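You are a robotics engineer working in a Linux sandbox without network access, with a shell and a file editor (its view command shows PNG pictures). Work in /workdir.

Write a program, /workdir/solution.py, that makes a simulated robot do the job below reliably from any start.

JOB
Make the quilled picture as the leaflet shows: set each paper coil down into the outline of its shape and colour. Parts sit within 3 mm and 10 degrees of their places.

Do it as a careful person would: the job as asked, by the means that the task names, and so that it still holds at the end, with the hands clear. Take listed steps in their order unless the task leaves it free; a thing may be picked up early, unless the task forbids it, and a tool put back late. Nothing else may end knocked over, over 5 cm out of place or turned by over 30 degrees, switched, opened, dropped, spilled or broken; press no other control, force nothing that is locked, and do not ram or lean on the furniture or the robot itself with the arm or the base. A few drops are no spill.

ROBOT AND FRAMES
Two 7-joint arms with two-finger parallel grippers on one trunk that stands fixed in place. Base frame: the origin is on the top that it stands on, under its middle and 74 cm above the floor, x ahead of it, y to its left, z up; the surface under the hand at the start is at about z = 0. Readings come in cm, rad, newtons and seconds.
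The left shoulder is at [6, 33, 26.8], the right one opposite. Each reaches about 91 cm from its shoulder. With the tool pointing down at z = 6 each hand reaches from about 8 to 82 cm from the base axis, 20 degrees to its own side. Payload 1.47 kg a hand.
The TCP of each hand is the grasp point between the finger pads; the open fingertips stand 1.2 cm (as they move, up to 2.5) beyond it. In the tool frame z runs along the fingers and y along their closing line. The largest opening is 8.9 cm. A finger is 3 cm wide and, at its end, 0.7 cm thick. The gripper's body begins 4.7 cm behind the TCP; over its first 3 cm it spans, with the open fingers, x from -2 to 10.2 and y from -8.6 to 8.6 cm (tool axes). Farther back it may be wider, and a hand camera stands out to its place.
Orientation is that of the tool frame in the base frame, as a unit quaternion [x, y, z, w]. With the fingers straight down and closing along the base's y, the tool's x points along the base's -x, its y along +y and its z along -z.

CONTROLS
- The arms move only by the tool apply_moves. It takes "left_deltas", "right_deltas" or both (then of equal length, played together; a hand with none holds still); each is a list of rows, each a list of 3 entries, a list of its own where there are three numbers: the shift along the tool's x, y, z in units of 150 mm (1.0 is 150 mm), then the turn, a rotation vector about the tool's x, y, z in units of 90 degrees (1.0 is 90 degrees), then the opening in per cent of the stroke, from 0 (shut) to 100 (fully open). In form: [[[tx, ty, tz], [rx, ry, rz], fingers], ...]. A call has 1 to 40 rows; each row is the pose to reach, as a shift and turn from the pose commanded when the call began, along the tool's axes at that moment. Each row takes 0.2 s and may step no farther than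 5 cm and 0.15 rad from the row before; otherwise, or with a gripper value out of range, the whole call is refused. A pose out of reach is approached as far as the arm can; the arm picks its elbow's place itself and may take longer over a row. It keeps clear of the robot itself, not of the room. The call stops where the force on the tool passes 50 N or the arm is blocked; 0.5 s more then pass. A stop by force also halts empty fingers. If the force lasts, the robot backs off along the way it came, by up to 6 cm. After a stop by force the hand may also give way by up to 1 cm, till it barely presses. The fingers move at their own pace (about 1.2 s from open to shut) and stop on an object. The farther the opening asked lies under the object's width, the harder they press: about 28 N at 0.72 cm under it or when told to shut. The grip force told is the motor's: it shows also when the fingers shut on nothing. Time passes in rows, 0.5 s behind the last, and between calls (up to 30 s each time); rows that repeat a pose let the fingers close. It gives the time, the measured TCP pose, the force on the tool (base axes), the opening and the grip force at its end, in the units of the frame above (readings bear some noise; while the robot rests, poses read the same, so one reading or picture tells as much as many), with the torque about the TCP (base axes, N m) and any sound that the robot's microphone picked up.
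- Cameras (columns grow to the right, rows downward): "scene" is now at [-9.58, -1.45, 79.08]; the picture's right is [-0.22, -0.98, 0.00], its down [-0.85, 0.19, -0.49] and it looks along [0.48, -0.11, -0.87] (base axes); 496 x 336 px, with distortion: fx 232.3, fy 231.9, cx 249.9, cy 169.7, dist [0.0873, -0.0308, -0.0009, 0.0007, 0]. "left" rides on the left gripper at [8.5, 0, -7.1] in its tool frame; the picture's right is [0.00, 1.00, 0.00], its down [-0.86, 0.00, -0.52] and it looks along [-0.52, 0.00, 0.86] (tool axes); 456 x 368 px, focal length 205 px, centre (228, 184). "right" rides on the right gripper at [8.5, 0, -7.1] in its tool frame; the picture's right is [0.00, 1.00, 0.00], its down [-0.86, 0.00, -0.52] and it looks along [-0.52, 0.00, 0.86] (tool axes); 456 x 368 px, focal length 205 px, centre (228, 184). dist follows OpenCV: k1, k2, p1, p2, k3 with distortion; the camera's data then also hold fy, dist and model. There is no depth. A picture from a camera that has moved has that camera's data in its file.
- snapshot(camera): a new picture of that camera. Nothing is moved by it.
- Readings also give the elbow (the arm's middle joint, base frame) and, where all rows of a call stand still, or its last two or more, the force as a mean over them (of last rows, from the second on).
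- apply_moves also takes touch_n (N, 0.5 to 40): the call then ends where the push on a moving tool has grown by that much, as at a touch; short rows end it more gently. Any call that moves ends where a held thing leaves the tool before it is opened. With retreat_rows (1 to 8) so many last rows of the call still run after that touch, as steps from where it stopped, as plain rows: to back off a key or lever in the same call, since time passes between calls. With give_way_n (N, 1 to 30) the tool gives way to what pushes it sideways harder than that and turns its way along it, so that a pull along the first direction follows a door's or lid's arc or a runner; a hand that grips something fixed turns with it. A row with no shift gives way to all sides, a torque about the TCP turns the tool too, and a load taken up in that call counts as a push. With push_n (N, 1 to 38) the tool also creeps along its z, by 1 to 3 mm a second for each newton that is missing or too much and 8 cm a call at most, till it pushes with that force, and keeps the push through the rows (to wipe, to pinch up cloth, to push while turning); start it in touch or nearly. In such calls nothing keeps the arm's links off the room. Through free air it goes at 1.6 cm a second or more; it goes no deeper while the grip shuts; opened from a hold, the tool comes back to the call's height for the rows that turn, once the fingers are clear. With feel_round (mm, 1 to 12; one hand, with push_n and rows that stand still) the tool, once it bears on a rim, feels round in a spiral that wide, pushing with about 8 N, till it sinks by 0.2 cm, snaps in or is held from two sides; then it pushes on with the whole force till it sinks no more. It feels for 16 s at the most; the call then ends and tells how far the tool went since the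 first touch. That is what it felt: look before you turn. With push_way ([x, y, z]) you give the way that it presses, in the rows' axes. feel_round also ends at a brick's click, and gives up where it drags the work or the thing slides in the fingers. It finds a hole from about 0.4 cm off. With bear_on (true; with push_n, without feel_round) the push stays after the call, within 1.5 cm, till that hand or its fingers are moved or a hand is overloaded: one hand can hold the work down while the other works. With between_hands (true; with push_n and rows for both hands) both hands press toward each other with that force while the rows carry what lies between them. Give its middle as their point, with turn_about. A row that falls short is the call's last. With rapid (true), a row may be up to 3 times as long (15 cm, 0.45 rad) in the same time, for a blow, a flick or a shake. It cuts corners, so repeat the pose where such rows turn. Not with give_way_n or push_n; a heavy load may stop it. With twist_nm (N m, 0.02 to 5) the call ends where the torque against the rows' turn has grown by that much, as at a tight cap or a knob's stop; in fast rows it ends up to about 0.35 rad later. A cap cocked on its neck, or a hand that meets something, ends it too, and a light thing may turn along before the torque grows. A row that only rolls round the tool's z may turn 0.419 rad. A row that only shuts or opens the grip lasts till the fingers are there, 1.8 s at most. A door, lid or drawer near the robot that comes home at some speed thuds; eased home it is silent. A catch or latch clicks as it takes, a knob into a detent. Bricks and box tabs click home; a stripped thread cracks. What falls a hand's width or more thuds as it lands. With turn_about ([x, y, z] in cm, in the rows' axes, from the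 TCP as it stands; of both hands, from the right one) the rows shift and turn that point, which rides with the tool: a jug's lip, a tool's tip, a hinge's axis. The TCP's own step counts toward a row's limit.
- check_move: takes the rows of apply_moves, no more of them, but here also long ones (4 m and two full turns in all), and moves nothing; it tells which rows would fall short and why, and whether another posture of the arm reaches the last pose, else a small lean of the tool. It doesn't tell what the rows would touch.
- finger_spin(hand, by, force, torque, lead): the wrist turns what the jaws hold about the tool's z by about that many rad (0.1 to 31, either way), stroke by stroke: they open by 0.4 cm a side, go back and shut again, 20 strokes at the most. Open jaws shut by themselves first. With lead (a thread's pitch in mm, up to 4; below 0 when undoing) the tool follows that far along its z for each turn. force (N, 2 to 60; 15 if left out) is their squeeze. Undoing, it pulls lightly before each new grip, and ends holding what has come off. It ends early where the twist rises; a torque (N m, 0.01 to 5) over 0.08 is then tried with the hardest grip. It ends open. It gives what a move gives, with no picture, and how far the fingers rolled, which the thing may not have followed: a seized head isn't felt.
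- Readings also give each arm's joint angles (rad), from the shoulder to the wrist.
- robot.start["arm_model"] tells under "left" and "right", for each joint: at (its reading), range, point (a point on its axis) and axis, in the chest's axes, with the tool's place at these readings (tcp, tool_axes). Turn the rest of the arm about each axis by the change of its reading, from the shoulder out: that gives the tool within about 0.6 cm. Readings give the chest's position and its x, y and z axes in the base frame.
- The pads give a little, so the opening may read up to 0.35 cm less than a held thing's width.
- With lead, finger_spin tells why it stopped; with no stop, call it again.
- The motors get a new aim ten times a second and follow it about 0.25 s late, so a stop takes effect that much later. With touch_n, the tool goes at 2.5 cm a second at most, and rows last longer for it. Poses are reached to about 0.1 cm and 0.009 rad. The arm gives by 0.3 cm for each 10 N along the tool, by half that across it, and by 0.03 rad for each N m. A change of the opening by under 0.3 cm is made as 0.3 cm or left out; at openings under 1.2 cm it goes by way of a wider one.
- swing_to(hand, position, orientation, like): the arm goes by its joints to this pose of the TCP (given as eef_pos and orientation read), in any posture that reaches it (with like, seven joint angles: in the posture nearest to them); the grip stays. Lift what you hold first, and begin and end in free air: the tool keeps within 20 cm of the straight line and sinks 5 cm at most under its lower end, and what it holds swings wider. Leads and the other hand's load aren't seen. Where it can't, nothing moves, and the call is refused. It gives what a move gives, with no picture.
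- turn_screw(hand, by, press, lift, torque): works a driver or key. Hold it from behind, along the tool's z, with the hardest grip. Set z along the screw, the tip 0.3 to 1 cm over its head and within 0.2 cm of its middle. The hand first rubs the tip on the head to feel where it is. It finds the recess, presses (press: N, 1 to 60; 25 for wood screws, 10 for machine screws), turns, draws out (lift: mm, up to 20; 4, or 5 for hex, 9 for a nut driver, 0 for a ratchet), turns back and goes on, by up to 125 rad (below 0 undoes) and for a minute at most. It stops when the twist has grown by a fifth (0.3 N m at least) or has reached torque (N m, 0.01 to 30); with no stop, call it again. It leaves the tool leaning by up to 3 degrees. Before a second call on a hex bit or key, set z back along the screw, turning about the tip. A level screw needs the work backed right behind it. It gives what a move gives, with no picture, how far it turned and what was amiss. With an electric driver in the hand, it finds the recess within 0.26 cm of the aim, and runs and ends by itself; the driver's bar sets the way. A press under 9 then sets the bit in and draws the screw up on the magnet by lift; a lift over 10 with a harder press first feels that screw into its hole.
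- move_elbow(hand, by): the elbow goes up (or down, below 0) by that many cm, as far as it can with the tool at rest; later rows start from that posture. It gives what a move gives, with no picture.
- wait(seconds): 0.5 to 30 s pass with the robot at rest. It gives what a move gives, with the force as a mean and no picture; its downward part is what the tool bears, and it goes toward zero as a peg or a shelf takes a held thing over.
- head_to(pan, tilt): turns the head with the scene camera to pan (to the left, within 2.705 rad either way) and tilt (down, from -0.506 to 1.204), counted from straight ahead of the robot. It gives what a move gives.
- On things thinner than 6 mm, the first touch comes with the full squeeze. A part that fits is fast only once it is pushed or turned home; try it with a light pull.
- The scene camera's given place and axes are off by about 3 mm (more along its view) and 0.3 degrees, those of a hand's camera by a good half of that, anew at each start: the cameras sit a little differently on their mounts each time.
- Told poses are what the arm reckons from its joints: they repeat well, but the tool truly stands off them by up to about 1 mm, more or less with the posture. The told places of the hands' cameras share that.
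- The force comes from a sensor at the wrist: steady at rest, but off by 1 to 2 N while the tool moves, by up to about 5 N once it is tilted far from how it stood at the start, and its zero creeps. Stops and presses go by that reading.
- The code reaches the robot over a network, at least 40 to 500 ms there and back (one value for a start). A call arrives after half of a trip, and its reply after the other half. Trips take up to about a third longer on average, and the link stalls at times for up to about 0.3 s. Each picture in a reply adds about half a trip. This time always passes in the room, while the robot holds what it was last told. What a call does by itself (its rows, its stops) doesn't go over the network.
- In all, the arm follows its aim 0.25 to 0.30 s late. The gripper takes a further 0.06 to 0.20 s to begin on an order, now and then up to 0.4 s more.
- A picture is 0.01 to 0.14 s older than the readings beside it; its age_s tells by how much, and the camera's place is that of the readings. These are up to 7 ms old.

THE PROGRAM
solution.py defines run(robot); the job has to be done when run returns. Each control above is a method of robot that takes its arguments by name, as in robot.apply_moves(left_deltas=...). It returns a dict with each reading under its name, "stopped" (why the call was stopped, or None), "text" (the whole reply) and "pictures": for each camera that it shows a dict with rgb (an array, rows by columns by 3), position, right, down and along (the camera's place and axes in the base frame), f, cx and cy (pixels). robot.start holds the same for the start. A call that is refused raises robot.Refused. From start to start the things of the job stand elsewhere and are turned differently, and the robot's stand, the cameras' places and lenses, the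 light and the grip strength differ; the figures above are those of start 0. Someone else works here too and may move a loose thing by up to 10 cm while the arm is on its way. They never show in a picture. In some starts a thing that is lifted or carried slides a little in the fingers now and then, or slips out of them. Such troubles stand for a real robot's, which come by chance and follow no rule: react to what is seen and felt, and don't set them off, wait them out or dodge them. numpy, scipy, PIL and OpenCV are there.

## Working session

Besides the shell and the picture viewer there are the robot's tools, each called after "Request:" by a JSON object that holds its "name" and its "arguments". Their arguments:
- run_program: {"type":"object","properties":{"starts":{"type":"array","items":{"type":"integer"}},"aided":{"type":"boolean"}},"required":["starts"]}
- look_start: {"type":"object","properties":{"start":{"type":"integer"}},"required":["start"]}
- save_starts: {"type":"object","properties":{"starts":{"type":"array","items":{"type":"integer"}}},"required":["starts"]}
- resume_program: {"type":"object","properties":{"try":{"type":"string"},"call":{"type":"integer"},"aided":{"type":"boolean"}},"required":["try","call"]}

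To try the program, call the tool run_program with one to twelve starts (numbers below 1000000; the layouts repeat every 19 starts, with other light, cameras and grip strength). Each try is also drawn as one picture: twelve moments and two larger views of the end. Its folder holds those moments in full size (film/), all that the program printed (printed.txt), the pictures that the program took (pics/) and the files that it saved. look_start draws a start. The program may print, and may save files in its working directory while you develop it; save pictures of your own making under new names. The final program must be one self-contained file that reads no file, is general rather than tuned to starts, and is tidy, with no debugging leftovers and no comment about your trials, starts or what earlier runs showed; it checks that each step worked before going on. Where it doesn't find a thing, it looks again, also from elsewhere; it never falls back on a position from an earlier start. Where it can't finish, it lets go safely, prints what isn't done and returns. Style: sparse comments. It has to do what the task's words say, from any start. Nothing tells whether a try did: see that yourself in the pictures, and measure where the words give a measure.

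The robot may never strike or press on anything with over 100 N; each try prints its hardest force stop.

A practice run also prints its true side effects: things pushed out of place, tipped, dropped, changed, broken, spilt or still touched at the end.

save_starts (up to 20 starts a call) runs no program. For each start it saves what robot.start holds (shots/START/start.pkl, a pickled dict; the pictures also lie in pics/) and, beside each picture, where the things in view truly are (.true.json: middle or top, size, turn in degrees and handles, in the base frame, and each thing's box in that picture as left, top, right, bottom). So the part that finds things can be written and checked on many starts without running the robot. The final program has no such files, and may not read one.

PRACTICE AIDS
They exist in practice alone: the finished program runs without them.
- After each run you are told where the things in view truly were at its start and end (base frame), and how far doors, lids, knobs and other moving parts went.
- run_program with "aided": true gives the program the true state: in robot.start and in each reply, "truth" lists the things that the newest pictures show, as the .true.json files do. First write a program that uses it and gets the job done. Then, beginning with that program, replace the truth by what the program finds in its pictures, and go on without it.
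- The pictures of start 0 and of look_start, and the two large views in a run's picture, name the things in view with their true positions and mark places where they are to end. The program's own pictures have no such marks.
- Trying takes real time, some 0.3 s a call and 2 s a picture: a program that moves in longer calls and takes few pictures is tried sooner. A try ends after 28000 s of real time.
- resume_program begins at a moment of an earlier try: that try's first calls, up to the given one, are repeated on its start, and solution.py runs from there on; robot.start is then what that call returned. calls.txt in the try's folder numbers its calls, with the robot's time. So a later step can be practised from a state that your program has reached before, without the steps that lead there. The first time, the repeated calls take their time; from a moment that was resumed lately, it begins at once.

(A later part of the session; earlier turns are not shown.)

```bash
cd /workdir; cat src/g_job.py
```

```text
# ---------------------------------------------------------------- the job

# Places to look from: x and y in the tray's frame, height, and the direction in which the camera stands out (degrees).
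VIEWPOINTS = ((0, 22, 15, 90), (9, 10, 14, 180), (-8, 24, 16, 0), (-13, 8, 16, 0), (0, 0, 13, 90), (-6, 40, 18, 0),
              (4, 38, 16, -90), (10, 26, 16, 180))
PARKING = (3, 38, 15, 90)
HEAD_POSES = ((0.0, 1.05), (0.45, 1.0), (-0.45, 1.0), (0.0, 0.75))
IN_HAND = (0.15, 0.05, 0.02, 1e-4, 1e-4, 0.08)
TILTED = (0.15, 0.1, 0.2, 0.03, 0.1, 0.15)
MOST_TURNINGS = 8
NUDGES = ((0, 0), (-0.07, 0), (0, 0.07), (0, -0.07), (0.07, 0))


class Stuck(Exception):
    pass


class Hold:
    """A coil between the fingers: its pose in the tool frame and its latest picture.

    The pose may be exact enough for an outline; where it is oriented, its z is known to point out of the right side.
    """

    def __init__(self, colour, pose, view, exact, oriented):
        self.colour, self.pose, self.view, self.exact, self.oriented = colour, pose, view, exact, oriented
        self.solid = carry(pose, prism(colour))
        self.rolls = by_faces(pose) or (oriented and pose[2, 2] > 0.7)
        self.spare = 0.2 if self.rolls else 1.0

    def slid(self, view):
        before, self.view = self.view, view.from_tool()
        shift, match = displacement(before, self.view, self.colour, self.pose)
        return np.abs(shift).max() > 0.07 or match < 0.3

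    def put_down(self, tool):
        """The coil as it will rest on the mat when let go with the tool in this pose."""
        T = tool @ self.pose
        righted = rigid(turn=lean(T) * unit(np.cross(T[:3, 2], (0, 0, T[2, 2])))) @ T
        return Coil(self.colour, flat(T[0, 3], T[1, 3], MAT_Z + COIL_HEIGHT / 2, heading(righted)), 30.0)


class Job:
    def __init__(self, robot):
        self.robot = robot
        self.table = Table(None, None)
        self.hands = [Hand(robot, side, self.table) for side in ('left', 'right')]
        self.misses, self.turnings = Counter(), Counter()
        self.spirals, self.fallen = {}, set()

    def over_tray(self, hand, x, y, z, yaw):
        """A tool pose given in the tray's frame, mirrored for the right hand."""
        position = carry(self.table.tray, (x, hand.sign * y, z))
        return hand.fitted(position, np.clip(wrap(hand.sign * math.radians(yaw) - hand.bearing(position)), -2.4, 2.4))

    def park(self, hand):
        for _ in range(3):
            if hand.parked:
                return
            hand.parked = hand.travel(self.over_tray(hand, *PARKING))
        if not hand.parked:
            raise Stuck(f'the {hand.side} hand does not get out of the way')

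    def make_room(self, hand):
        """Only one hand at a time works over the tray."""
        self.park(self.hands[hand is self.hands[0]])
        hand.parked = False

    def hand_for(self, point):
        return max(self.hands, key=lambda hand: hand.across(point) + 2 * CROSSING * (not hand.parked))

    # ------------------------------------------------------------ finding things

    def find_board(self):
        picture = self.robot.start['pictures']['scene']
        for pan, tilt in HEAD_POSES + ((None, None),):
            view = View(picture, np.median(picture['rgb']))
            board, _ = search_board(view, (33, 0), 28, 0.35, np.radians(np.arange(0, 360, 5)))
            board, match = search_board(view, board[:2, 3], 1.5, 0.2, fan(board, 4, 1))
            white = canvas_white(view, board)
            if match > 0.4 and white is not None:
                self.table.board, self.table.tray = board, search_tray(View(picture, white), board)
                return
            if pan is not None:
                self.robot.head_to(pan=pan, tilt=tilt)
                picture = self.robot.snapshot(camera='scene')['pictures']['scene']
        raise Stuck('the board is not in sight')

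    def calibrate(self, hand):
        """Learns the hand camera's colours and true place from pictures of the board all round."""
        shots = []
        turns = np.radians([-135, -45, 45, 135]) * (-1 if hand.turn(hand.pose) > 0 else 1)
        for turn in np.r_[turns, turns[::-1] * 0.8, turns * 0.6]:
            hand.travel(hand.fitted(self.table.board[:3, 3] + (0, 0, 9.5), turn))
            picture = hand.snapshot()
            view = View(picture, np.median(picture['rgb']), opening=hand.width)
            board = track_board(view, self.table.board)
            white = canvas_white(view, board)
            if white is None:
                continue
            view = View(picture, white, opening=hand.width)
            board = fit_board(view, board, view.cover((), 3))
            if board is not None:
                self.table.board = level(board)
                shots = [shot for shot in shots if apart(shot[3], board) < 1.2] + [(picture, white, view, board)]
            if len(shots) == 4:
                pictures, whites, views, boards = zip(*shots)
                hand.white = np.median(whites, 0)
                hand.correction, self.table.board = fit_mount(views, boards)
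                return [View(picture, hand.white, hand.correction, hand.width) for picture in pictures]
        raise Stuck(f'the {hand.side} camera does not make out the board')

    def prepare(self):
        self.find_board()
        views = []
        for hand in self.hands:
            hand.opening = 3.0
        for hand in self.hands:
            self.make_room(hand)
            views += self.calibrate(hand)
            hand.travel(self.over_tray(hand, *VIEWPOINTS[0]))
            views.append(hand.look())
            self.park(hand)
            views.append(hand.look())
        self.table.tray = fit_tray(views, self.table.tray)
        for view in views:
            self.table.update(view)

    def see_board(self, hand, view):
        """The board's exact pose in a picture taken over it, or None; follows the board if it has been moved."""
        table = self.table
        held = [carry(view.tool, hand.hold.solid)] if hand.hold else []
        board = fit_board(view, table.board, table.screen(view, held))
        if board is None and table.on_board(view.tool[:3, 3]):
            before, table.board = table.board, track_board(view, table.board)
            board = fit_board(view, table.board, table.screen(view, held))
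            table.board = before
        if board is not None:
            table.board = level(board)
        return board

    def look(self, hand):
        view = hand.look()
        self.see_board(hand, view)
        self.table.update(view, [carry(view.tool, hand.hold.solid)] if hand.hold else [])
        return view

    def look_round(self, hand, point, height):
        """Three pictures of a place from different sides."""
        self.make_room(hand)
        hand.opening, views = 7.0, []
        for turn in np.array([-1.7, 0, 1.7]) * (-1 if hand.turn(hand.pose) > 0 else 1):
            hand.travel(hand.fitted(np.r_[point[:2], height], turn))
            views.append(self.look(hand))
        return views

    def examine(self, colour, point):
        """Finds out how a coil lies that is not standing plainly on the mat, somewhere near a point."""
        for _ in range(3):
            coil = self.table.locate(self.look_round(self.hand_for(point), point, 9.5), colour, point)
            if coil is None or apart(coil.pose, rigid(point)) < 4:
                return
            coil.doubt()
            point = coil.pose[:3, 3]

    def wanted(self, colours):
        """Loose coils to take next: any that lie on the board come before those of these colours."""
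        coils = [coil for coil in self.table.coils if len(coil.failed) < 6]
        return ([coil for coil in coils if self.table.on_board(coil.pose[:3, 3]) and coil.distance < 25]
                or [coil for coil in coils if coil.colour in colours])

    def search(self, colours):
        for hand in sorted(self.hands, key=lambda hand: hand.parked):
            self.make_room(hand)
            hand.opening = 6.0
            for viewpoint in VIEWPOINTS:
                hand.travel(self.over_tray(hand, *viewpoint))
                self.look(hand)
                if self.wanted(colours):
                    return
        for colour, x in itertools.product(colours, (-6, 6)):
            if not self.wanted(colours):
                self.examine(colour, carry(self.table.board, (x, 0, 0)))

    # ------------------------------------------------------------ picking

    def choose(self, coils, barred):
        """The best grip that the arm can reach without meeting the robot itself."""
        planner = Planner(self.table)
        for _ in range(40):
            grasp = planner.grasp(coils, self.hands, barred)[0]
            if grasp is None:
                break
            self.make_room(grasp.hand)
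            nearest = min(apart(grasp.tool, rigid(hand.shoulder)) for hand in self.hands)
            if (lean(grasp.tool) < 0.02 and nearest > 25) or grasp.hand.could_travel(backed_off(grasp.tool), grasp.tool):
                return grasp
            barred.append(grasp.tool)
        return None

    def pick(self, colours):
        """Takes up a loose coil; gives the hand that holds it, or None."""
        table, barred, seen = self.table, [], None
        for _ in range(16):
            if not self.wanted(colours):
                self.search(colours)
            coils = self.wanted(colours)
            if not coils:
                return None
            doubtful = [coil for coil in coils if table.doubtful(coil)]
            if doubtful:
                self.examine(doubtful[0].colour, doubtful[0].pose[:3, 3])
                continue
            neighbours = [other for other in table.coils if 0 < apart(other.pose, coils[0].pose) < 5]
            grasp = self.choose(coils, barred) or self.choose(neighbours, barred)
            if grasp is None:
                coil = coils[0]
                coil.failed += [coil.pose] * 2
                coil.doubt()
                continue
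            hand, coil, above = grasp.hand, grasp.coil, backed_off(grasp.tool)
            offset = twist(inverse(hand.pose) @ above)
            hand.opening = grasp.opening
            if seen == (hand, coil) and np.linalg.norm(offset[:3]) < 1.3 and np.linalg.norm(offset[3:]) < 0.3:
                if self.grip(grasp):
                    return hand
                coil.failed.append(grasp.tool)
                coil.doubt()
            if not hand.travel(above):
                barred.append(grasp.tool)
            view = self.look(hand)
            seen = (hand, coil) if coil.examined or coil.view is view else None
            if not seen:
                coil.doubt()
        return None

    def grip(self, grasp):
        """Goes down and closes the fingers; tells whether they hold what was expected."""
        hand, coil = grasp.hand, grasp.coil
        above, near = backed_off(grasp.tool), grasp.tool @ rigid((0, 0, -1.4))
        hand.play(line(hand.pose, above, 0.7) + line(above, near, 1.5) + line(near, grasp.tool, 0.5), touch_n=6)
        if np.linalg.norm(hand.pose[:3, 3] - grasp.tool[:3, 3]) < 0.35:
            hand.set_opening(grasp.width - 0.4)
            while not grasp.plain and not hand.grips() and hand.opening > min(KINDS[coil.colour].width, COIL_HEIGHT) - 0.4:
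                hand.set_opening(hand.opening - 0.5)
            if hand.grips() and (not grasp.plain or abs(hand.width - grasp.width) < 0.2):
                hand.hold = self.measure_hold(grasp)
                self.table.coils.remove(coil)
                return True
            hand.set_opening(max(grasp.opening, hand.width + RELEASE))
        hand.slide(backed_off(hand.pose))
        return False

    def measure_hold(self, grasp):
        hand, coil = grasp.hand, grasp.coil
        view = hand.look().from_tool()
        guess = settled(inverse(hand.pose) @ coil.oriented)
        guess[1, 3] = grasp.hold[1, 3]
        pose, agree = fit_coil([view], coil.colour, guess, IN_HAND if grasp.plain else TILTED, reaches=(3, 1.5, 1.5))
        exact = grasp.plain and agree > 0.45
        if exact and self.upside_down(coil.colour, view, pose):
            return Hold(coil.colour, pose @ TURNED_OVER, view, exact=False, oriented=True)
        return Hold(coil.colour, pose, view, exact, oriented=coil.top is not None)

    def upside_down(self, colour, view, pose):
        """Compares a coil that may have tumbled with the first one of its colour; tight round coils show no spiral."""
        if colour not in self.fallen:
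            self.spirals[colour] = grain(view, pose, (0.7, 0.5), 0.02)
            return False
        telling = colour in self.spirals and KINDS[colour].form != 'round'
        return telling and self.turnings[colour] < MOST_TURNINGS and mirrored(view, pose, self.spirals[colour])

    # ------------------------------------------------------------ putting down

    def still_holds(self, hand):
        """If the coil has left the fingers, looks for it where it fell."""
        if hand.grips():
            return True
        colour, hand.hold = hand.hold.colour, None
        self.fallen.add(colour)
        self.examine(colour, hand.pose[:3, 3])
        return False

    def let_go(self, hand, spare):
        hand.set_opening(hand.width + spare)
        hand.hold = None
        clear = hand.pose @ DRAWN_BACK
        hand.play(line(hand.pose, clear, 0.6) + line(clear, raised(clear, max(0.0, TRAVEL_Z - clear[2, 3])), 1.5))

    def place(self, hand):
        """Sets the held coil into an outline; where that can't be done from this grip, stands it on the mat."""
        table, hold = self.table, hand.hold
        for _ in range(7):
            target = hold.exact and Planner(table).target(hand, hold.colour, hold.pose, hand.width, hand.pose)
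            if not target:
                break
            hand.travel(raised(table.board @ target.rest @ inverse(hold.pose), 2.4))
            if not self.still_holds(hand):
                return
            view = hand.look()
            if hold.slid(view):
                break
            board = self.see_board(hand, view)
            if board is None:
                hand.travel(raised(hand.pose, 5.0))
                view = hand.look()
                board = self.see_board(hand, view)
            if board is None or apart(board @ target.rest, view.tool @ hold.pose) > 1.0:
                continue
            rest = level(board) @ target.rest
            rest[:3, 3] = (board @ target.rest)[:3, 3]
            nudge = carry(board @ seat(target.outline), NUDGES[self.misses[target.outline] % len(NUDGES)] + (0,))
            down = self.insert(hand, rigid(nudge - rest[:3, 3]) @ rest @ inverse(hold.pose))
            if down and self.seated(hand, target):
                self.let_go(hand, RELEASE)
                table.filled.add(target.outline)
                if table.vacant(target.outline, [self.look(hand)]):
                    table.filled.remove(target.outline)
                    self.examine(hold.colour, rest[:3, 3])
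                return
            self.misses[target.outline] += 1
            hand.slide(raised(hand.pose, 1.2), 0.6)
            if down:
                break
        self.set_down(hand)

    def insert(self, hand, goal):
        """Lowers the coil into the outline; tells whether it went all the way down."""
        high, low, rim = raised(goal, hand.pose[2, 3] - goal[2, 3]), raised(goal, 1.0), raised(goal, 0.8)
        hand.play(line(hand.pose, high, 0.5) + line(high, low, 0.5), touch_n=5)
        if not hand.stopped:
            hand.play([low, rim] + line(rim, raised(goal, -0.15), 0.12), touch_n=4)
        return hand.pose[2, 3] - goal[2, 3] < 0.22 and hand.grips()

    def seated(self, hand, target):
        """Whether the coil has come down inside its outline without tipping or sliding in the fingers."""
        view = hand.look()
        self.see_board(hand, view)
        inside = apart(self.table.board @ target.rest, view.tool @ hand.hold.pose) < 0.3
        return not hand.hold.slid(view) and inside

    def over_free_place(self, hand):
        """Carries the coil over a free part of the mat; gives the pose in which to let go, or None if it was lost."""
        barred = []
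        for _ in range(12):
            if not self.still_holds(hand):
                return None
            goal = Planner(self.table).spot(hand, self.hands, barred)
            if goal is None:
                break
            above, coil = raised(goal, max(4.0, TRAVEL_Z - goal[2, 3])), hand.hold.put_down(goal)
            if (lean(goal) < 0.3 or hand.could_travel(above, goal)) and hand.travel(above) and hand.grips():
                self.look(hand)
                if all(apart(other.pose, coil.pose) > 4.0 for other in self.table.coils):
                    return goal
            barred.append(goal)
        raise Stuck('the mat has no free place')

    def set_down(self, hand):
        goal = self.over_free_place(hand)
        if goal is None:
            return
        coil = hand.hold.put_down(goal)
        self.turnings[coil.colour] += hand.hold.oriented
        if hand.hold.oriented and self.turnings[coil.colour] < MOST_TURNINGS:
            coil.top = (goal @ hand.hold.pose)[:3, 2]
        self.table.coils.append(coil)
        near = raised(goal, 1.6)
        hand.play(line(hand.pose, near, 1.2) + line(near, raised(goal, -0.5), 0.17), touch_n=4)
        self.let_go(hand, hand.hold.spare)

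    # ------------------------------------------------------------ the whole picture

    def do_step(self, step):
        """Fills the outlines of one step of the leaflet; gives up after three fruitless attempts to get a coil."""
        fruitless = 0
        for _ in range(16 + 4 * sum(len(self.table.empty_outlines(colour)) for colour in step)):
            colours = [colour for colour in step if self.table.empty_outlines(colour)]
            if not colours or fruitless == 3:
                return
            hand = self.pick(colours)
            if hand is None:
                fruitless += 1
                for coil in self.table.coils:
                    coil.failed = coil.failed[-2:]
            elif hand.hold.colour in colours:
                self.place(hand)
            else:
                self.set_down(hand)

    def inspect(self):
        """Looks the picture over; outlines that have lost their coil count as empty again."""
        centre = self.table.board[:3, 3]
        views = self.look_round(self.hand_for(centre), centre, 12.0)
        self.table.filled -= {index for index in self.table.filled if self.table.vacant(index, views)}

    def make_picture(self):
        self.prepare()
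        for _ in range(3):
            for step in LEAFLET_STEPS:
                self.do_step(step)
            self.inspect()
            if len(self.table.filled) == len(OUTLINES):
                return

    def clear_hands(self):
        for hand in sorted(self.hands, key=lambda hand: hand.hold is None):
            if hand.hold:
                try:
                    self.set_down(hand)
                except (Stuck, self.robot.Refused):
                    hand.play(line(hand.pose, raised(hand.pose, 3.0 - hand.pose[2, 3]), 0.4), touch_n=4)
                    self.let_go(hand, 1.0)
            if self.table.tray is not None:
                with contextlib.suppress(Stuck, self.robot.Refused):
                    self.park(hand)


def run(robot):
    job = Job(robot)
    try:
        job.make_picture()
    except Exception as reason:
        print('Stopped early:', repr(reason))
    job.clear_hands()
    empty = [OUTLINES[i][0] for i in range(len(OUTLINES)) if i not in job.table.filled]
    print('Not done, these outlines are still empty: ' + ', '.join(empty) if empty else 'All coils sit in their outlines.')
```

```bash
cd /workdir; cat src/e_hand.py
```

```text
# ---------------------------------------------------------------- the hands

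STROKE = 8.87
TRAVEL_Z, SWING_Z = 7.8, 12.5
UPPER_ARM, FOREARM, WRIST_OFFSET, WRIST_LENGTH = 29.77, 35.11, 7.6, 24.67
NEAREST_WRIST, FARTHEST_WRIST = 14.0, 63.3
WRIST_TURN = math.radians(152)
ELBOW_ROOM = 49.5
POINT_DOWN = np.diag([1.0, -1.0, -1.0, 1.0])


def tool_pose(position, yaw, tilt=(0, 0)):
    """The tool pointing down with its camera toward yaw, then tilted by a level rotation vector."""
    return rigid(position, (tilt[0], tilt[1], 0)) @ rigid(turn=(0, 0, yaw)) @ POINT_DOWN


def yaw_and_tilt(tool):
    axis = np.cross((0, 0, -1), tool[:3, 2])
    tilt = unit(axis) * math.atan2(np.linalg.norm(axis), -tool[2, 2])
    return heading(rigid(turn=-tilt) @ tool), tilt[:2]


def backed_off(tool):
    """The tool drawn back along its own axis to the travel height."""
    return tool @ rigid((0, 0, min(-2.0, (TRAVEL_Z - tool[2, 3]) / tool[2, 2])))


def line(start, end, step):
    shift, turn = np.split(twist(inverse(start) @ end), 2)
    count = max(1, math.ceil(np.linalg.norm(shift) / step), math.ceil(np.linalg.norm(turn) / 0.1))
    return [start @ rigid(shift * k / count, turn * k / count) for k in range(1, count + 1)]


def body_points(opening):
    """Points over the lower faces of the camera, the finger links, the gripper's body and the wrist, in the tool frame."""
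    faces = ((7, 10.4, 2.2, -4.5), (-2.2, 2.2, 4.8 + opening / 2, -3.5), (-4, 4, 5.5, -7), (-5.5, 5.5, 5.5, -13))
    return np.array([(x, y, z) for x0, x1, half, z in faces for x in np.linspace(x0, x1, 3) for y in np.linspace(-half, half, 7)])


def hand_corners(opening):
    """Outermost points of the camera, the finger links, the body, the wrist and the fingertips, in the tool frame."""
    links, tips = 4.8 + opening / 2, 0.7 + opening / 2
    return np.vstack([box(7, 10.4, -2.2, 2.2, -4.5, -8), box(-2.2, 2.2, -links, links, -3.5, -8),
                      box(-4, 4, -5.5, 5.5, -7, -15), box(-6, 6, -6, 6, -20, -32), box(-1.5, 1.5, -tips, tips, 0, 2.5)])


def finger_points(opening):
    """Points over the end faces of both fingers and of their thicker roots, in the tool frame."""
    tip = fingertip(opening)
    across = [(0.0, tip), (0.35, tip), (0.7, tip), (1.0, tip - 1.5), (1.3, tip - 1.5), (2.6, tip - 3.2)]
    half = np.array([(x, opening / 2 + y, z) for x in np.linspace(-1.5, 1.5, 13) for y, z in across])
    return np.vstack([half, half * (1, -1, 1)])


class Arm:
    """The chain of joints, to foresee how the arm will move."""

    def __init__(self, start, side):
        model = start['arm_model'][side]
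        self.readings, self.axes = np.array(model['at']), unit(model['axis'])
        self.points = np.add(model['point'], start['chest position'])
        self.tool = rigid(np.add(model['tcp'], start['chest position']))
        self.tool[:3, :3] = Rotation.from_matrix(np.transpose(model['tool_axes'])).as_matrix()

    def posture(self, joints):
        """The tool's pose, and a point on each joint's axis with that axis."""
        T, points, axes = np.eye(4), [], []
        for point, axis, angle in zip(self.points, self.axes, joints - self.readings):
            points.append(carry(T, point))
            axes.append(T[:3, :3] @ axis)
            T = T @ rigid(point, axis * angle) @ rigid(-point)
        return T @ self.tool, np.array(points), np.array(axes)

    def follow(self, joints, poses, roll=None):
        """Joint angles along the poses, each by the least change; roll is the angle to bring the upper arm's own turn to."""
        track = [np.array(joints, float)]
        free = np.array([1, 1, roll is None, 1, 1, 1, 1])
        for k, goal in enumerate(poses):
            joints = track[-1].copy()
            if roll is not None:
                joints[2] += (roll - joints[2]) / (len(poses) - k)
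            for share in (0.5, 1.0):
                tool, points, axes = self.posture(joints)
                J = np.vstack([np.cross(axes, tool[:3, 3] - points).T / 100, axes.T]) * free
                error = np.r_[(goal[:3, 3] - tool[:3, 3]) / 100, twist(goal @ inverse(tool))[3:]]
                joints += share * J.T @ np.linalg.solve(J @ J.T + 1e-5 * np.eye(6), error)
            track.append(joints)
        return track[1:]


class Hand:
    def __init__(self, robot, side, table):
        self.robot, self.side, self.table = robot, side, table
        self.arm = Arm(robot.start, side)
        self.sign = 1 if side == 'left' else -1
        self.shoulder = np.array([6.0, 33.0 * self.sign, 26.8])
        self.correction, self.white = np.eye(4), None
        self.bias = np.zeros(3)
        self.opening = STROKE
        self.hold, self.parked = None, False
        self.read(robot.start)

    def read(self, reply):
        self.pose = rigid(self.bias + reply[self.side + '_eef_pos'],
                          Rotation.from_quat(reply[self.side + '_orientation']).as_rotvec())
        self.width, self.squeeze = reply[self.side + '_gripper_width'], reply[self.side + '_grip_force']
        self.joints = reply[self.side + '_joint angles']
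        self.stopped = reply['stopped']

    def snapshot(self):
        return self.robot.snapshot(camera=self.side)['pictures'][self.side]

    def look(self):
        view = View(self.snapshot(), self.white, self.correction, self.width)
        self.bias += 0.4 * np.clip(view.tool[:3, 3] - self.pose[:3, 3], -0.2, 0.2)
        self.pose = view.tool
        return view

    def grips(self):
        return self.squeeze > 4 and self.width > self.opening + 0.1

    # ------------------------------------------------------------ where the arm can go

    def bearing(self, point):
        return math.atan2(point[1] - self.shoulder[1], point[0] - self.shoulder[0])

    def across(self, point):
        """How far a point lies from the tray's middle toward this hand's own side."""
        return self.sign * carry(inverse(self.table.tray), point)[1]

    def turn(self, tool):
        """The wrist's turn: zero where the camera stands on the side away from the shoulder."""
        return wrap(yaw_and_tilt(tool)[0] - self.bearing(tool[:3, 3]))

    def wrist(self, tool):
        """The wrist joint's direction and distance from the arm's upright axis, and its height over the shoulder."""
        flange = tool[:3, 3] - WRIST_LENGTH * tool[:3, 2] - self.shoulder
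        way = unit(flange * (1, 1, 0))
        slope = math.atan2(-tool[:3, 2] @ way, -tool[2, 2])
        return way, flange @ way - WRIST_OFFSET * math.cos(slope), flange[2] + WRIST_OFFSET * math.sin(slope)

    def stretch(self, tool):
        return math.hypot(*self.wrist(tool)[1:])

    def cramped(self, tool):
        """By how much the tool is so near the shoulder that the arm folds up or puts its elbow to the right-hand wall."""
        way, radius, height = self.wrist(tool)
        span = math.hypot(radius, height)
        bend = math.acos(np.clip((UPPER_ARM ** 2 + span ** 2 - FOREARM ** 2) / (2 * UPPER_ARM * span), -1, 1))
        elbow = self.shoulder + UPPER_ARM * math.sin(math.atan2(radius, height) - bend) * way
        return max(NEAREST_WRIST - radius, self.toward_wall(elbow))

    def toward_wall(self, elbow):
        return -self.sign * self.across(elbow) - ELBOW_ROOM

    def strain(self, joints, poses):
        """By how much the elbow would come too near the wall on a route, or the upper arm or the wrist turn too far."""
        return max(max(self.toward_wall(self.arm.posture(q)[1][3]) - 0.7, 10 * (abs(q[2]) - 1.0), 10 * (abs(q[6]) - 2.95))
                   for q in self.arm.follow(joints, poses))

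    def reaches(self, tool, opening):
        return (abs(self.turn(tool)) <= WRIST_TURN and self.across(tool[:3, 3]) < 53 and self.stretch(tool) <= FARTHEST_WRIST
                and self.table.overhang(carry(tool, hand_corners(opening))) <= 0
                and max(self.cramped(tool), self.cramped(backed_off(tool))) <= 0)

    def fitted(self, position, turn, tilt=(0, 0), tight=-1.5, room=0.7):
        """The tool at this place and wrist turn, moved out from the shoulder and back from the leaflet as needed."""
        corners = hand_corners(max(self.opening, self.width))
        for _ in range(8):
            bearing = self.bearing(position)
            pose = tool_pose(position, bearing + turn, tilt)
            out, back = np.clip([self.cramped(pose) - tight, self.table.overhang(carry(pose, corners)) + room], 0, 4)
            if max(out, back) < 0.01:
                break
            position = position + out * np.array([math.cos(bearing), math.sin(bearing), 0]) - back * self.table.tray[:3, 0]
        return pose

    def path(self, start, end):
        """Poses from start to end that unwind the wrist the right way and bend round the shoulder and the leaflet."""
        corners = hand_corners(max(self.opening, self.width))
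        ends = np.array([np.r_[T[:3, 3], self.turn(T), yaw_and_tilt(T)[1], self.cramped(T),
                               -self.table.overhang(carry(T, corners))] for T in (start, end)])
        poses = []
        for t in np.linspace(0, 1, 61):
            state = ends[0] + t * (ends[1] - ends[0])
            spare = min(1.0, 8 * t, 8 * (1 - t))
            poses.append(self.fitted(state[:3], state[3], state[4:6], max(state[6], 0) - 1.3 * spare,
                                     min(state[7], 0) + 0.7 * spare))
        return poses

    def could_travel(self, end, last):
        dense = self.path(raised(self.pose, max(0.0, TRAVEL_Z - self.pose[2, 3])), end)
        reply = self.robot.check_move(**{self.side + '_deltas': self.rows(dense[10::10] + [last])})
        return 'every row is in reach' in reply['text']

    # ------------------------------------------------------------ moving

    def rows(self, poses):
        back = inverse(self.pose)
        rows, last = [], np.zeros(3)
        for pose in poses:
            step = twist(back @ pose)
            other_way = step[3:] - 2 * np.pi * unit(step[3:])
            last = min(step[3:], other_way, key=lambda turn: np.linalg.norm(turn - last))
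            rows.append([(step[:3] / 15).tolist(), (last / (np.pi / 2)).tolist(), 100 * self.opening / STROKE])
        return rows

    def play(self, poses, **options):
        for k in range(0, len(poses), 40):
            self.read(self.robot.apply_moves(**{self.side + '_deltas': self.rows(poses[k:k + 40])}, **options))
            if self.stopped:
                break

    def slide(self, end, step=1.5):
        self.play(line(self.pose, end, step))

    def set_opening(self, opening):
        self.opening = float(np.clip(opening, 0, STROKE))
        self.play([self.pose])

    def route(self, start, end, quick):
        poses = []
        if start[2, 3] < TRAVEL_Z - 0.3:
            poses = line(start, raised(start, TRAVEL_Z - start[2, 3]), 1.4)
            start = poses[-1]
            poses.append(start)
        dense = self.path(start, end)
        steps = np.array([twist(inverse(a) @ b) for a, b in zip(dense, dense[1:])])
        effort = np.maximum(np.linalg.norm(steps[:, :3], axis=1) / 4.4,
                            np.linalg.norm(steps[:, 3:], axis=1) / (0.24 if quick else 0.135))
        done = np.r_[0, np.cumsum(effort + 1e-6)]
        ease = min(0.35, done[-1] / 3)
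        marks = np.r_[np.linspace(ease, done[-1] - ease, math.ceil(done[-1] - 2 * ease) + 1), done[-1]]
        for place in np.interp(marks, done, np.arange(len(dense))):
            k = min(int(place), len(steps) - 1)
            poses.append(dense[k] @ rigid(*np.split(steps[k] * (place - k), 2)))
        return poses

    def straighten(self, end):
        """Swings the elbow, which drifts aside as the hand moves about, to where the way to a pose strains the arm least."""
        place = np.r_[self.pose[:2, 3], max(self.pose[2, 3], SWING_Z)]
        ways = [self.route(self.pose, self.fitted(place, self.turn(self.pose), tight=-out), False) for out in (3, 6, 9)]
        self.play(min(ways, key=lambda way: round(max(0.0, self.strain(self.joints, way)), 1)))
        pose = self.fitted(self.pose[:3, 3], np.clip(self.sign * self.joints[6], -2.2, 2.2), tight=-3.0)
        way, onward = line(self.pose, pose, 2.0) + [pose] * 8, self.route(pose, end, True)
        postures = [self.arm.follow(self.joints, way, roll)[-1] for roll in np.arange(-0.6, 0.61, 0.2)]
        like = min(postures, key=lambda q: max(self.strain(q, [pose] + onward), -3.0) + abs(q[2]))
        with contextlib.suppress(self.robot.Refused):
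            self.read(self.robot.swing_to(hand=self.side, position=pose[:3, 3].tolist(), like=like.tolist(),
                                          orientation=Rotation.from_matrix(pose[:3, :3]).as_quat().tolist()))

    def travel(self, end):
        """Rises clear of the coils and goes to a pose at or above the travel height; tells whether it got there."""
        quick = self.hold is None
        near = np.abs(twist(inverse(self.pose) @ end) / (3, 3, 3, 0.3, 0.3, 0.3)).max() < 1
        if not near and self.strain(self.joints, self.route(self.pose, end, quick)) > 0:
            self.straighten(end)
        self.play(self.route(self.pose, end, quick), rapid=quick)
        miss = twist(inverse(self.pose) @ end)
        return np.linalg.norm(miss[:3]) < 0.8 and np.linalg.norm(miss[3:]) < 0.06
```

```bash
cd /workdir; cat src/f_plan.py; cat src/d_table.py
```

```text
# ---------------------------------------------------------------- choosing a grip

Grasp = namedtuple('Grasp', 'cost coil hand tool width opening hold plain')
Target = namedtuple('Target', 'cost outline rest')
RELEASE = 0.45
DRAWN_BACK = rigid((0, 0, -1.8))
LEAST_GAP = 0.18
DETOUR_COST = 25.0
CROSSING = 14.0


def clearance(obstacles, tool, opening, but=None):
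    points = carry(tool, finger_points(opening))
    return min(block.gap(points) for block in obstacles if but is None or block.owner is not but)


def tightness(gap):
    return 25 * max(0.0, 0.7 - gap) ** 2 + 40 * (gap < LEAST_GAP)


def nearby(obstacles, point):
    return [block for block in obstacles if block.gap(np.array([[point[0], point[1], -9.0]])) < 7]


def among(tool, poses, distance, turn):
    return any(apart(tool, T) < distance and np.abs(tool - T)[:3, :3].max() < turn for T in poses)


def travel_cost(hand, start, end):
    return max(apart(start, end) / 22, abs(hand.turn(start) - hand.turn(end)) / 0.8)


def leaning(direction, degrees):
    return math.radians(degrees) * np.array([-math.sin(direction), math.cos(direction)])


def needed_lean(hand, point):
    """The least outward lean of the tool, in degrees, that keeps the wrist far enough from the arm's own base."""
    bearing = hand.bearing(point)
    for degrees in [0] + list(range(4, 40, 2)):
        tool = tool_pose(point, bearing, leaning(bearing, degrees)) @ rigid((0, 0, -2.4))
        if max(hand.cramped(tool), hand.cramped(backed_off(tool))) < (-0.8 if degrees else 0.0):
            break
    return degrees


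def by_faces(hold):
    return abs(hold[1, 2]) > 0.72


def settled(hold):
    """A coil's pose in the tool frame once the flat pads have squared it up."""
    axis = hold[:3, 2]
    return nudged(hold, np.r_[0, 0, 0, np.cross(axis, unit(axis * ((0, 1, 0) if by_faces(hold) else (1, 0, 1))))])


def approaches(coil, hand):
    """Attitudes of the tool, at the coil's place, with their costs."""
    point = coil.pose[:3, 3]
    bearing, least = hand.bearing(point), needed_lean(hand, point)
    along = math.atan2(coil.pose[1, 2], coil.pose[0, 2]) + np.pi / 2 if coil.lying else heading(coil.pose)
    for extra in (0, 6, 12) if least else (0,):
        for degrees in range(0, 360, 15):
            askew = degrees % 180 != 0 and (coil.lying or KINDS[coil.colour].form != 'round')
            yield tool_pose(point, along + math.radians(degrees), leaning(bearing, least + extra)), 2 * askew + extra / 2


def finger_places(coil, faces):
    """Shifts of the fingers across their width, and depths beyond the line of contact, each with its cost."""
    shifts, depths = {0: 0, 0.5: 0.6, -0.5: 0.6, 0.95: 2.5, -0.95: 2.5}, {0.8: 0, 0.42: 5}
    if faces:
        return shifts | {1.3: 6, -1.3: 6, 2.0: 10, -2.0: 10}, {0.45: 0, 0.8: 4, 1.2: 10, 0.25: 12}
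    if coil.lying:
        return {0.8: 0, 0.3: 4}, {0.42: 0, 0.25: 4}
    if coil.oriented[2, 2] < 0:
        return shifts, {0.35: 0}
    return (shifts | {1.3: 8, -1.3: 8}, depths | {0.25: 12}) if coil.examined else (shifts, depths)


def grasps(coil, hand):
    """Ways for the hand to take a coil by its upper part; a lying one is taken by its ends or by its faces."""
    body = np.linspace(*coil.solid.reshape(2, -1, 3), 9)
    pointed = KINDS[coil.colour].form in ('petal', 'wing')
    for axes, cost in approaches(coil, hand):
        roll = abs(axes[:3, 1] @ coil.pose[:3, 2])
        faces = roll > 0.72
        if faces != coil.lying and (faces or pointed):
            continue
        rings = carry(inverse(axes), body)
        edge = np.array([ring[ring[:, 2].argmin()] for ring in rings[::8]]) if faces else rings[4 if coil.lying else -1]
        one, other = edge[edge[:, 1].argmin()], edge[edge[:, 1].argmax()]
        width = other[1] - one[1]
        turning = abs(other[0] - one[0]) > 0.2 * width
        plain = lean(axes) < 0.02 and not coil.examined and not turning and coil.oriented[2, 2] > 0
        cost += (15 if coil.examined else 40) * math.sqrt(max(0.0, min(roll ** 2, 1 - roll ** 2)))
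        cost += 25 * turning + 4 * max(0.0, abs(hand.turn(axes)) - 2.2) + 16 * (faces and not pointed)
        cost += 8 * (width > max(KINDS[coil.colour].width, COIL_HEIGHT) + 0.4)
        shifts, depths = finger_places(coil, faces)
        for shift, depth in itertools.product(shifts, depths):
            x, z = (one[0] + other[0]) / 2 + shift, max(one[2], other[2]) + depth
            between = rings[(rings[..., 2] < z + 0.1) & (np.abs(rings[..., 0] - x) < 1.7)]
            if len(between) < 6 or between[:, 2].min() > z - 0.2:
                continue
            span = np.r_[between[:, 1], one[1], other[1]]
            tool = axes @ rigid((x, (span.min() + span.max()) / 2, z - fingertip(width)))
            repeats = sum(apart(tool, old) < 1 and abs(wrap(heading(tool) - heading(old))) < 0.4 for old in coil.failed)
            hold = settled(inverse(tool) @ coil.oriented)
            backward = coil.top is not None and coil.lying and hold[0, 2] < -0.5
            for spare, extra in ((1.1, 0), (0.6, 2.5)):
                yield Grasp(cost + shifts[shift] + depths[depth] + extra + 12 * repeats + 30 * backward, coil, hand, tool,
                            width, np.ptp(span) + spare, hold, plain)


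def twins(colour):
    """Turns about its own axis after which a coil looks the same."""
    step = {'round': 20, 'leaf': 180, 'oval': 180}.get(KINDS[colour].form, 360)
    return [flat(0, 0, 0, math.radians(degrees)) for degrees in range(0, 360, step)]


def setting_poses(hold, opening):
    """Tool poses that put the held coil on the mat over the origin: as near to right side up as can be, then less so."""
    axis = hold.pose[:3, 2] * (1 if hold.oriented else math.copysign(1, hold.pose[:3, 2] @ (0.5, 0, -1)))
    hinge = np.array([1, 0, 0]) if axis[2] > 0.7 else unit(np.cross(axis, (0, 0, -1)))
    if hold.rolls:
        sides = (1,) if hold.oriented and by_faces(hold.pose) else (1, -1)
        angles, fall = [side * angle for angle in (0.94, 0.9, 0.86, 0.8) for side in sides] + [0.0], 0.08
    else:
        needed = math.acos(min(1.0, -axis[2]))
        angles, fall = [min(needed, 1.05)] + [angle for angle in (0.92, 0.8, 0.65, 0.45, 0.25, 0.0) if angle < needed], 0.8
    for angle in angles:
        attitude = POINT_DOWN @ rigid(turn=angle * hinge)
        bottom = carry(attitude, hold.solid)[:, 2].min()
        lowest = min(bottom, carry(attitude, finger_points(opening))[:, 2].min())
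        if bottom - lowest < fall or angle == 0:
            yield rigid(np.r_[-carry(attitude, hold.pose[:3, 3])[:2], MAT_Z - lowest]) @ attitude


class Planner:
    """Weighs grips and outlines against each other for the table as it lies now; costs are roughly seconds."""

    def __init__(self, table):
        self.table = table
        self.obstacles = table.obstacles()
        self.round_outline = {}

    def has_room(self, hand, tool, opening):
        """Whether the arm reaches a pose with the hand's body and camera clear of all that is on the table."""
        points = carry(tool, body_points(opening))
        low = points[points[:, 2] < 5.0]
        clear = not len(low) or all(block.gap(low) > (1.4 if block.top > MAT_Z + 0.1 else 0.1) for block in self.obstacles)
        return clear and hand.reaches(tool, opening)

    def target(self, hand, colour, hold, width, start):
        """The best empty outline for a coil held like this, or None."""
        options = []
        for index in self.table.empty_outlines(colour):
            rest = self.table.board @ seat(index)
            for twin in twins(colour):
                tool = rest @ twin @ inverse(hold)
                cost = travel_cost(hand, start, tool) + 4 * max(0.0, abs(hand.turn(tool)) - 2.2)
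                options.append((cost + 0.5 * max(0.0, hand.stretch(tool) - 56), index, twin, tool))
        best = None
        for cost, index, twin, tool in sorted(options, key=lambda option: option[0]):
            if best and cost >= best.cost:
                break
            if not hand.reaches(tool, width + RELEASE):
                continue
            if index not in self.round_outline:
                self.round_outline[index] = nearby(self.obstacles, tool[:3, 3])
            blocks = self.round_outline[index]
            gap = min(clearance(blocks, tool, width), clearance(blocks, tool, width + RELEASE))
            beside = [block for block in blocks if block.owner]
            cost += tightness(clearance(beside, tool, width + RELEASE)) if beside else 0
            if gap > LEAST_GAP and (not best or cost < best.cost):
                best = Target(cost, index, seat(index) @ twin)
        return best

    def grasp(self, coils, hands, barred=()):
        """The best grip on any of the coils, and whether it also serves to set the coil into an outline."""
        options = []
        for coil in coils:
            blocks = nearby(self.obstacles, coil.pose[:3, 3])
            for hand in hands:
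                if hand.across(coil.pose[:3, 3]) > -CROSSING:
                    options += [(g.cost + 3 * hand.parked + 0.6 * travel_cost(hand, hand.pose, g.tool), g, blocks)
                                for g in grasps(coil, hand)]
        best = (np.inf, None, False)
        for cost, g, blocks in sorted(options, key=lambda option: option[0]):
            if cost + 1 >= best[0]:
                break
            if among(g.tool, barred, 2, 0.08):
                continue
            gap = min(clearance(blocks, g.tool, opening, g.coil) for opening in (g.width, g.opening))
            if gap > -0.2 and self.has_room(g.hand, g.tool, g.opening):
                target = g.plain and self.target(g.hand, g.coil.colour, g.hold, g.width, g.tool)
                cost += tightness(gap) + (target.cost if target else DETOUR_COST)
                best = min(best, (cost, g, bool(target)), key=lambda option: option[0])
        return best[1:]

    def free_places(self, hand):
        blocks = [block for block in self.obstacles if block.top > MAT_Z + 0.1]
        options = []
        for x, y in itertools.product(np.arange(-11, 11.1, 1.5), np.arange(-36, 36.1, 1.5)):
            point = carry(self.table.tray, (x, y, 0))
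            room = min(block.gap(point[None] - (0, 0, 9)) for block in blocks)
            if room > 3.3 and hand.sign * y > -CROSSING and hand.cramped(tool_pose(point + (0, 0, TRAVEL_Z), 0)) < -1.5:
                cost = apart(rigid(point), hand.pose) / 20 + 1.5 * max(0.0, 5 - room) + max(0.0, abs(y) - 22) / 8
                options.append((cost, point))
        return [point for _, point in sorted(options, key=lambda option: option[0])]

    def spot(self, hand, hands, barred):
        """A tool pose that puts the held coil on a free part of the mat, handy for what comes next; or None."""
        hold, places, opening = hand.hold, self.free_places(hand), hand.width + hand.hold.spare
        for setting in setting_poses(hold, opening):
            options = []
            for point in places:
                tools = [flat(*point, math.radians(degrees)) @ setting for degrees in range(0, 360, 30)]
                for tool in sorted(tools, key=lambda tool: abs(hand.turn(tool) - 0.6 * hand.turn(hand.pose))):
                    if tool[:3, 2] @ hand.wrist(tool)[0] > 0.35 - 0.9 * (lean(tool) > 0.6) or among(tool, barred, 6, 0.4):
                        continue
                    if self.has_room(hand, tool, opening) and self.has_room(hand, tool @ DRAWN_BACK, opening):
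                        options.append(tool)
                        if self.grasp([hold.put_down(tool)], hands)[1]:
                            return tool
                if len(options) > 60:
                    break
            if options:
                return options[0]
        return None
# ---------------------------------------------------------------- what lies where

KINDRED = (('brown', 'orange', 'red', 'pink'), ('purple', 'blue'))


class Coil:
    def __init__(self, colour, pose, distance=0.0, score=1.0):
        self.colour, self.pose, self.distance, self.score = colour, pose, distance, score
        self.examined, self.failed, self.view = False, [], None
        self.top = None  # about where its right side faces, while it is being turned back over

    def doubt(self):
        self.examined, self.distance, self.score = False, 0.0, 0.1

    @property
    def lying(self):
        return lean(self.pose) > 0.8

    @property
    def oriented(self):
        return self.pose if self.top is None or self.pose[:3, 2] @ self.top > 0 else self.pose @ TURNED_OVER

    @property
    def solid(self):
        return carry(self.pose, prism(self.colour))


class Obstacle:
    """An upright convex block round some points."""

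    def __init__(self, points, owner=None):
        ring = cv2.convexHull(points[:, :2].astype(np.float32))[:, 0].astype(float)
        ring = cv2.approxPolyDP(ring.astype(np.float32), 0.02, True)[:, 0].astype(float)
        sides = unit(np.roll(ring, -1, 0) - ring)
        self.normals = np.c_[sides[:, 1], -sides[:, 0]]
        self.offsets = (self.normals * ring).sum(1)
        self.top, self.owner = points[:, 2].max(), owner

    def gap(self, points):
        """Least clearance of the points; heights are known better than places, so they count double."""
        beside = (points[:, :2] @ self.normals.T - self.offsets).max(1)
        return float(np.maximum(beside, 2 * (points[:, 2] - self.top)).min())


def border(size, width, z0, z1):
    x, y = np.array(size) / 2
    return [box(-x, -x + width, -y, y, z0, z1), box(x - width, x, -y, y, z0, z1),
            box(-x, x, -y, -y + width, z0, z1), box(-x, x, y - width, y, z0, z1)]


class Table:
    def __init__(self, board, tray):
        self.board, self.tray = board, tray
        self.coils, self.filled = [], set()

    def empty_outlines(self, colour):
        return [i for i, outline in enumerate(OUTLINES) if outline[0] == colour and i not in self.filled]

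    def seated(self):
        return [Coil(OUTLINES[i][0], self.board @ seat(i)) for i in self.filled]

    def solids(self, but=None):
        return [coil.solid for coil in self.seated() + self.coils if coil is not but]

    def screen(self, view, held):
        """Mask of what hides the board's rims and frame."""
        ends = [(carry(coil.pose, contour(coil.colour)[0]), coil.pose[2, 3] + COIL_HEIGHT / 2) for coil in self.seated()]
        tops = [np.vstack([at_height(ring, RIM_Z), at_height(ring, z)]) for ring, z in ends]
        return np.maximum(view.cover([coil.solid for coil in self.coils] + held, 3), view.cover(tops, 1))

    def on_board(self, point, margin=0.0):
        return bool((np.abs(carry(inverse(self.board), point)[:2]) < np.array(BOARD_SIZE) / 2 + margin).all())

    def in_tray(self, point, margin=0.0):
        return bool((np.abs(carry(inverse(self.tray), point)[:2]) < np.array(TRAY_SIZE) / 2 + margin).all())

    def floor(self, point):
        if self.overhang(np.array([[point[0], point[1], 0.0]])) > 0 or point[0] < -5 or not self.in_tray(point, 30):
            return None
        return CANVAS_Z if self.on_board(point) else MAT_Z if self.in_tray(point, 0.3) else 0.0

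    def overhang(self, points):
        """How far the points reach into the space kept for the leaflet, which leans back behind the tray, or the wall."""
        x, y, z = carry(inverse(self.tray), points).T
        limit = np.minimum(TRAY_SIZE[0] / 2 + 2.4 + 0.47 * z + 2 * np.maximum(np.abs(y) - 30, 0), 32)
        return float((x - limit).max())

    def obstacles(self):
        x, y = np.array(BOARD_SIZE) / 2
        outer = np.array(TRAY_SIZE) + 2 * TRAY_RIM_WIDTH
        blocks = [Obstacle(carry(self.board, box(-x, x, -y, y, 0, RIM_Z))), Obstacle(box(-200, 200, -200, 200, -1, 0)),
                  Obstacle(carry(self.tray, box(-outer[0] / 2, outer[0] / 2, -outer[1] / 2, outer[1] / 2, 0, MAT_Z)))]
        blocks += [Obstacle(carry(self.tray, b)) for b in border(outer, TRAY_RIM_WIDTH, 0, TRAY_RIM_Z)]
        return blocks + [Obstacle(coil.solid, coil) for coil in self.seated() + self.coils]

    def hollow(self, index, grow):
        ring = carry(self.board @ seat(index), contour(OUTLINES[index][0], grow)[0])
        return np.vstack([at_height(ring, CANVAS_Z), at_height(ring, RIM_Z)])

    def hollows(self, colour, grow):
        """Empty outlines whose floor may be taken for this colour."""
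        kin = next((group for group in KINDRED if colour in group), [colour])
        return [self.hollow(i, grow) for other in kin for i in self.empty_outlines(other)]

    def lookalikes(self, colour):
        """Seated coils, and the frame, if they have about this colour."""
        parts = [coil.solid for coil in self.seated() if coil.colour == colour]
        if colour in ('brown', 'orange', 'red'):
            parts += [carry(self.board, b) for b in border(np.add(BOARD_SIZE, 0.2), FRAME_WIDTH + 0.2, MAT_Z, RIM_Z + 0.1)]
        return parts

    def update(self, view, held=()):
        """Takes the loose coils of a picture into the list, and strikes those whose place it shows to be bare."""
        eye = view.camera[:3, 3]
        for colour in KINDS:
            if not self.empty_outlines(colour):
                self.coils = [coil for coil in self.coils if coil.colour != colour]
                continue
            known = [coil.solid for coil in self.seated() + [coil for coil in self.coils if coil.examined]]
            alike = self.lookalikes(colour) + self.hollows(colour, 0.3) + list(held)
            hidden = view.cover(alike + known, 1)
            unseen = [coil for coil in self.coils if coil.colour == colour and not coil.examined]
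            for pose, score in spot_coils(view, colour, hidden, self.floor):
                distance = float(np.linalg.norm(pose[:3, 3] - eye))
                coil = min(unseen, key=lambda coil: apart(coil.pose, pose), default=None)
                if coil is None or apart(coil.pose, pose) > 2.5:
                    self.coils.append(Coil(colour, pose, distance, score))
                    continue
                unseen.remove(coil)
                coil.view = view
                better = distance / score ** 2 < 1.3 * coil.distance / coil.score ** 2
                if better or apart(coil.pose, pose) > 0.05 * distance / score:
                    coil.pose, coil.distance, coil.score = pose, distance, score
            for coil in unseen:
                if np.linalg.norm(coil.pose[:3, 3] - eye) < max(22.0, coil.distance):
                    others = view.cover(alike + self.solids(coil), 1)
                    seen, contrast = coverage(view, colour, coil.pose, view.evidence(colour), others)
                    if seen > 0.6 and contrast < 0.3:
                        self.coils.remove(coil)

    def doubtful(self, coil):
        """Whether a close look has shown the coil other than standing plainly beside the board."""
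        odd = coil.score < 0.68 or lean(coil.pose) > 0.1 or self.on_board(coil.pose[:3, 3])
        return odd and not coil.examined and coil.distance < 25

    def locate(self, views, colour, around):
        """Lists a coil that lies near a point, however it has come to rest; gives it, or None."""
        earlier = [coil for coil in self.coils
                   if coil.colour == colour and apart(coil.pose, rigid(around)) < (12 if self.doubtful(coil) else 2.0)]
        self.coils = [coil for coil in self.coils if coil not in earlier]
        alike = self.lookalikes(colour) + [coil.solid for coil in self.coils if coil.colour == colour]
        maps = []
        for view in views:
            evidence = view.evidence(colour).astype(np.float32)
            evidence = np.where(view.cover(self.solids(), 0) > 0, np.maximum(evidence, 0), evidence)
            evidence = np.where(view.cover(self.hollows(colour, 0.05), 1) > 0, np.minimum(evidence, 0.3 * evidence), evidence)
            maps.append(np.where(view.cover(alike, 1) > 0, 0, evidence))
        fits = [(*fit_coil(views, colour, pose, FREE, alike, reaches=(2, 1.5, 1.5)), cover)
                for pose, cover in likely_poses(views, maps, colour, around, self.floor) if cover > 0.1]
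        if not fits:
            return None
        pose, agree, _ = max(fits, key=lambda fit: fit[1] + fit[2])
        for rest in [self.board @ seat(index) for index in self.empty_outlines(colour)]:
            if apart(rest, pose) < 0.5 and pose[2, 3] < rest[2, 3] + 0.5:
                pose = rest
        coil = Coil(colour, pose, 0.0, agree)
        coil.examined, coil.failed = True, sum((old.failed for old in earlier), [])
        coil.top = earlier[0].top if earlier else None
        self.coils.append(coil)
        return coil

    def vacant(self, index, views):
        """Whether the views show that no coil stands up out of an outline."""
        colour, rest = OUTLINES[index][0], self.board @ seat(index)
        others = [coil.solid for coil in self.seated() + self.coils if apart(coil.pose, rest) > 0.1]
        shown = np.concatenate([view.evidence(colour)[
            view.paint(np.zeros_like(view.hand), [carry(rest, prism(colour))])
            > view.cover(others + [self.hollow(index, 0.0)], 1)] for view in views])
        return len(shown) > 40 and (shown > 0.2).mean() < 0.08
```

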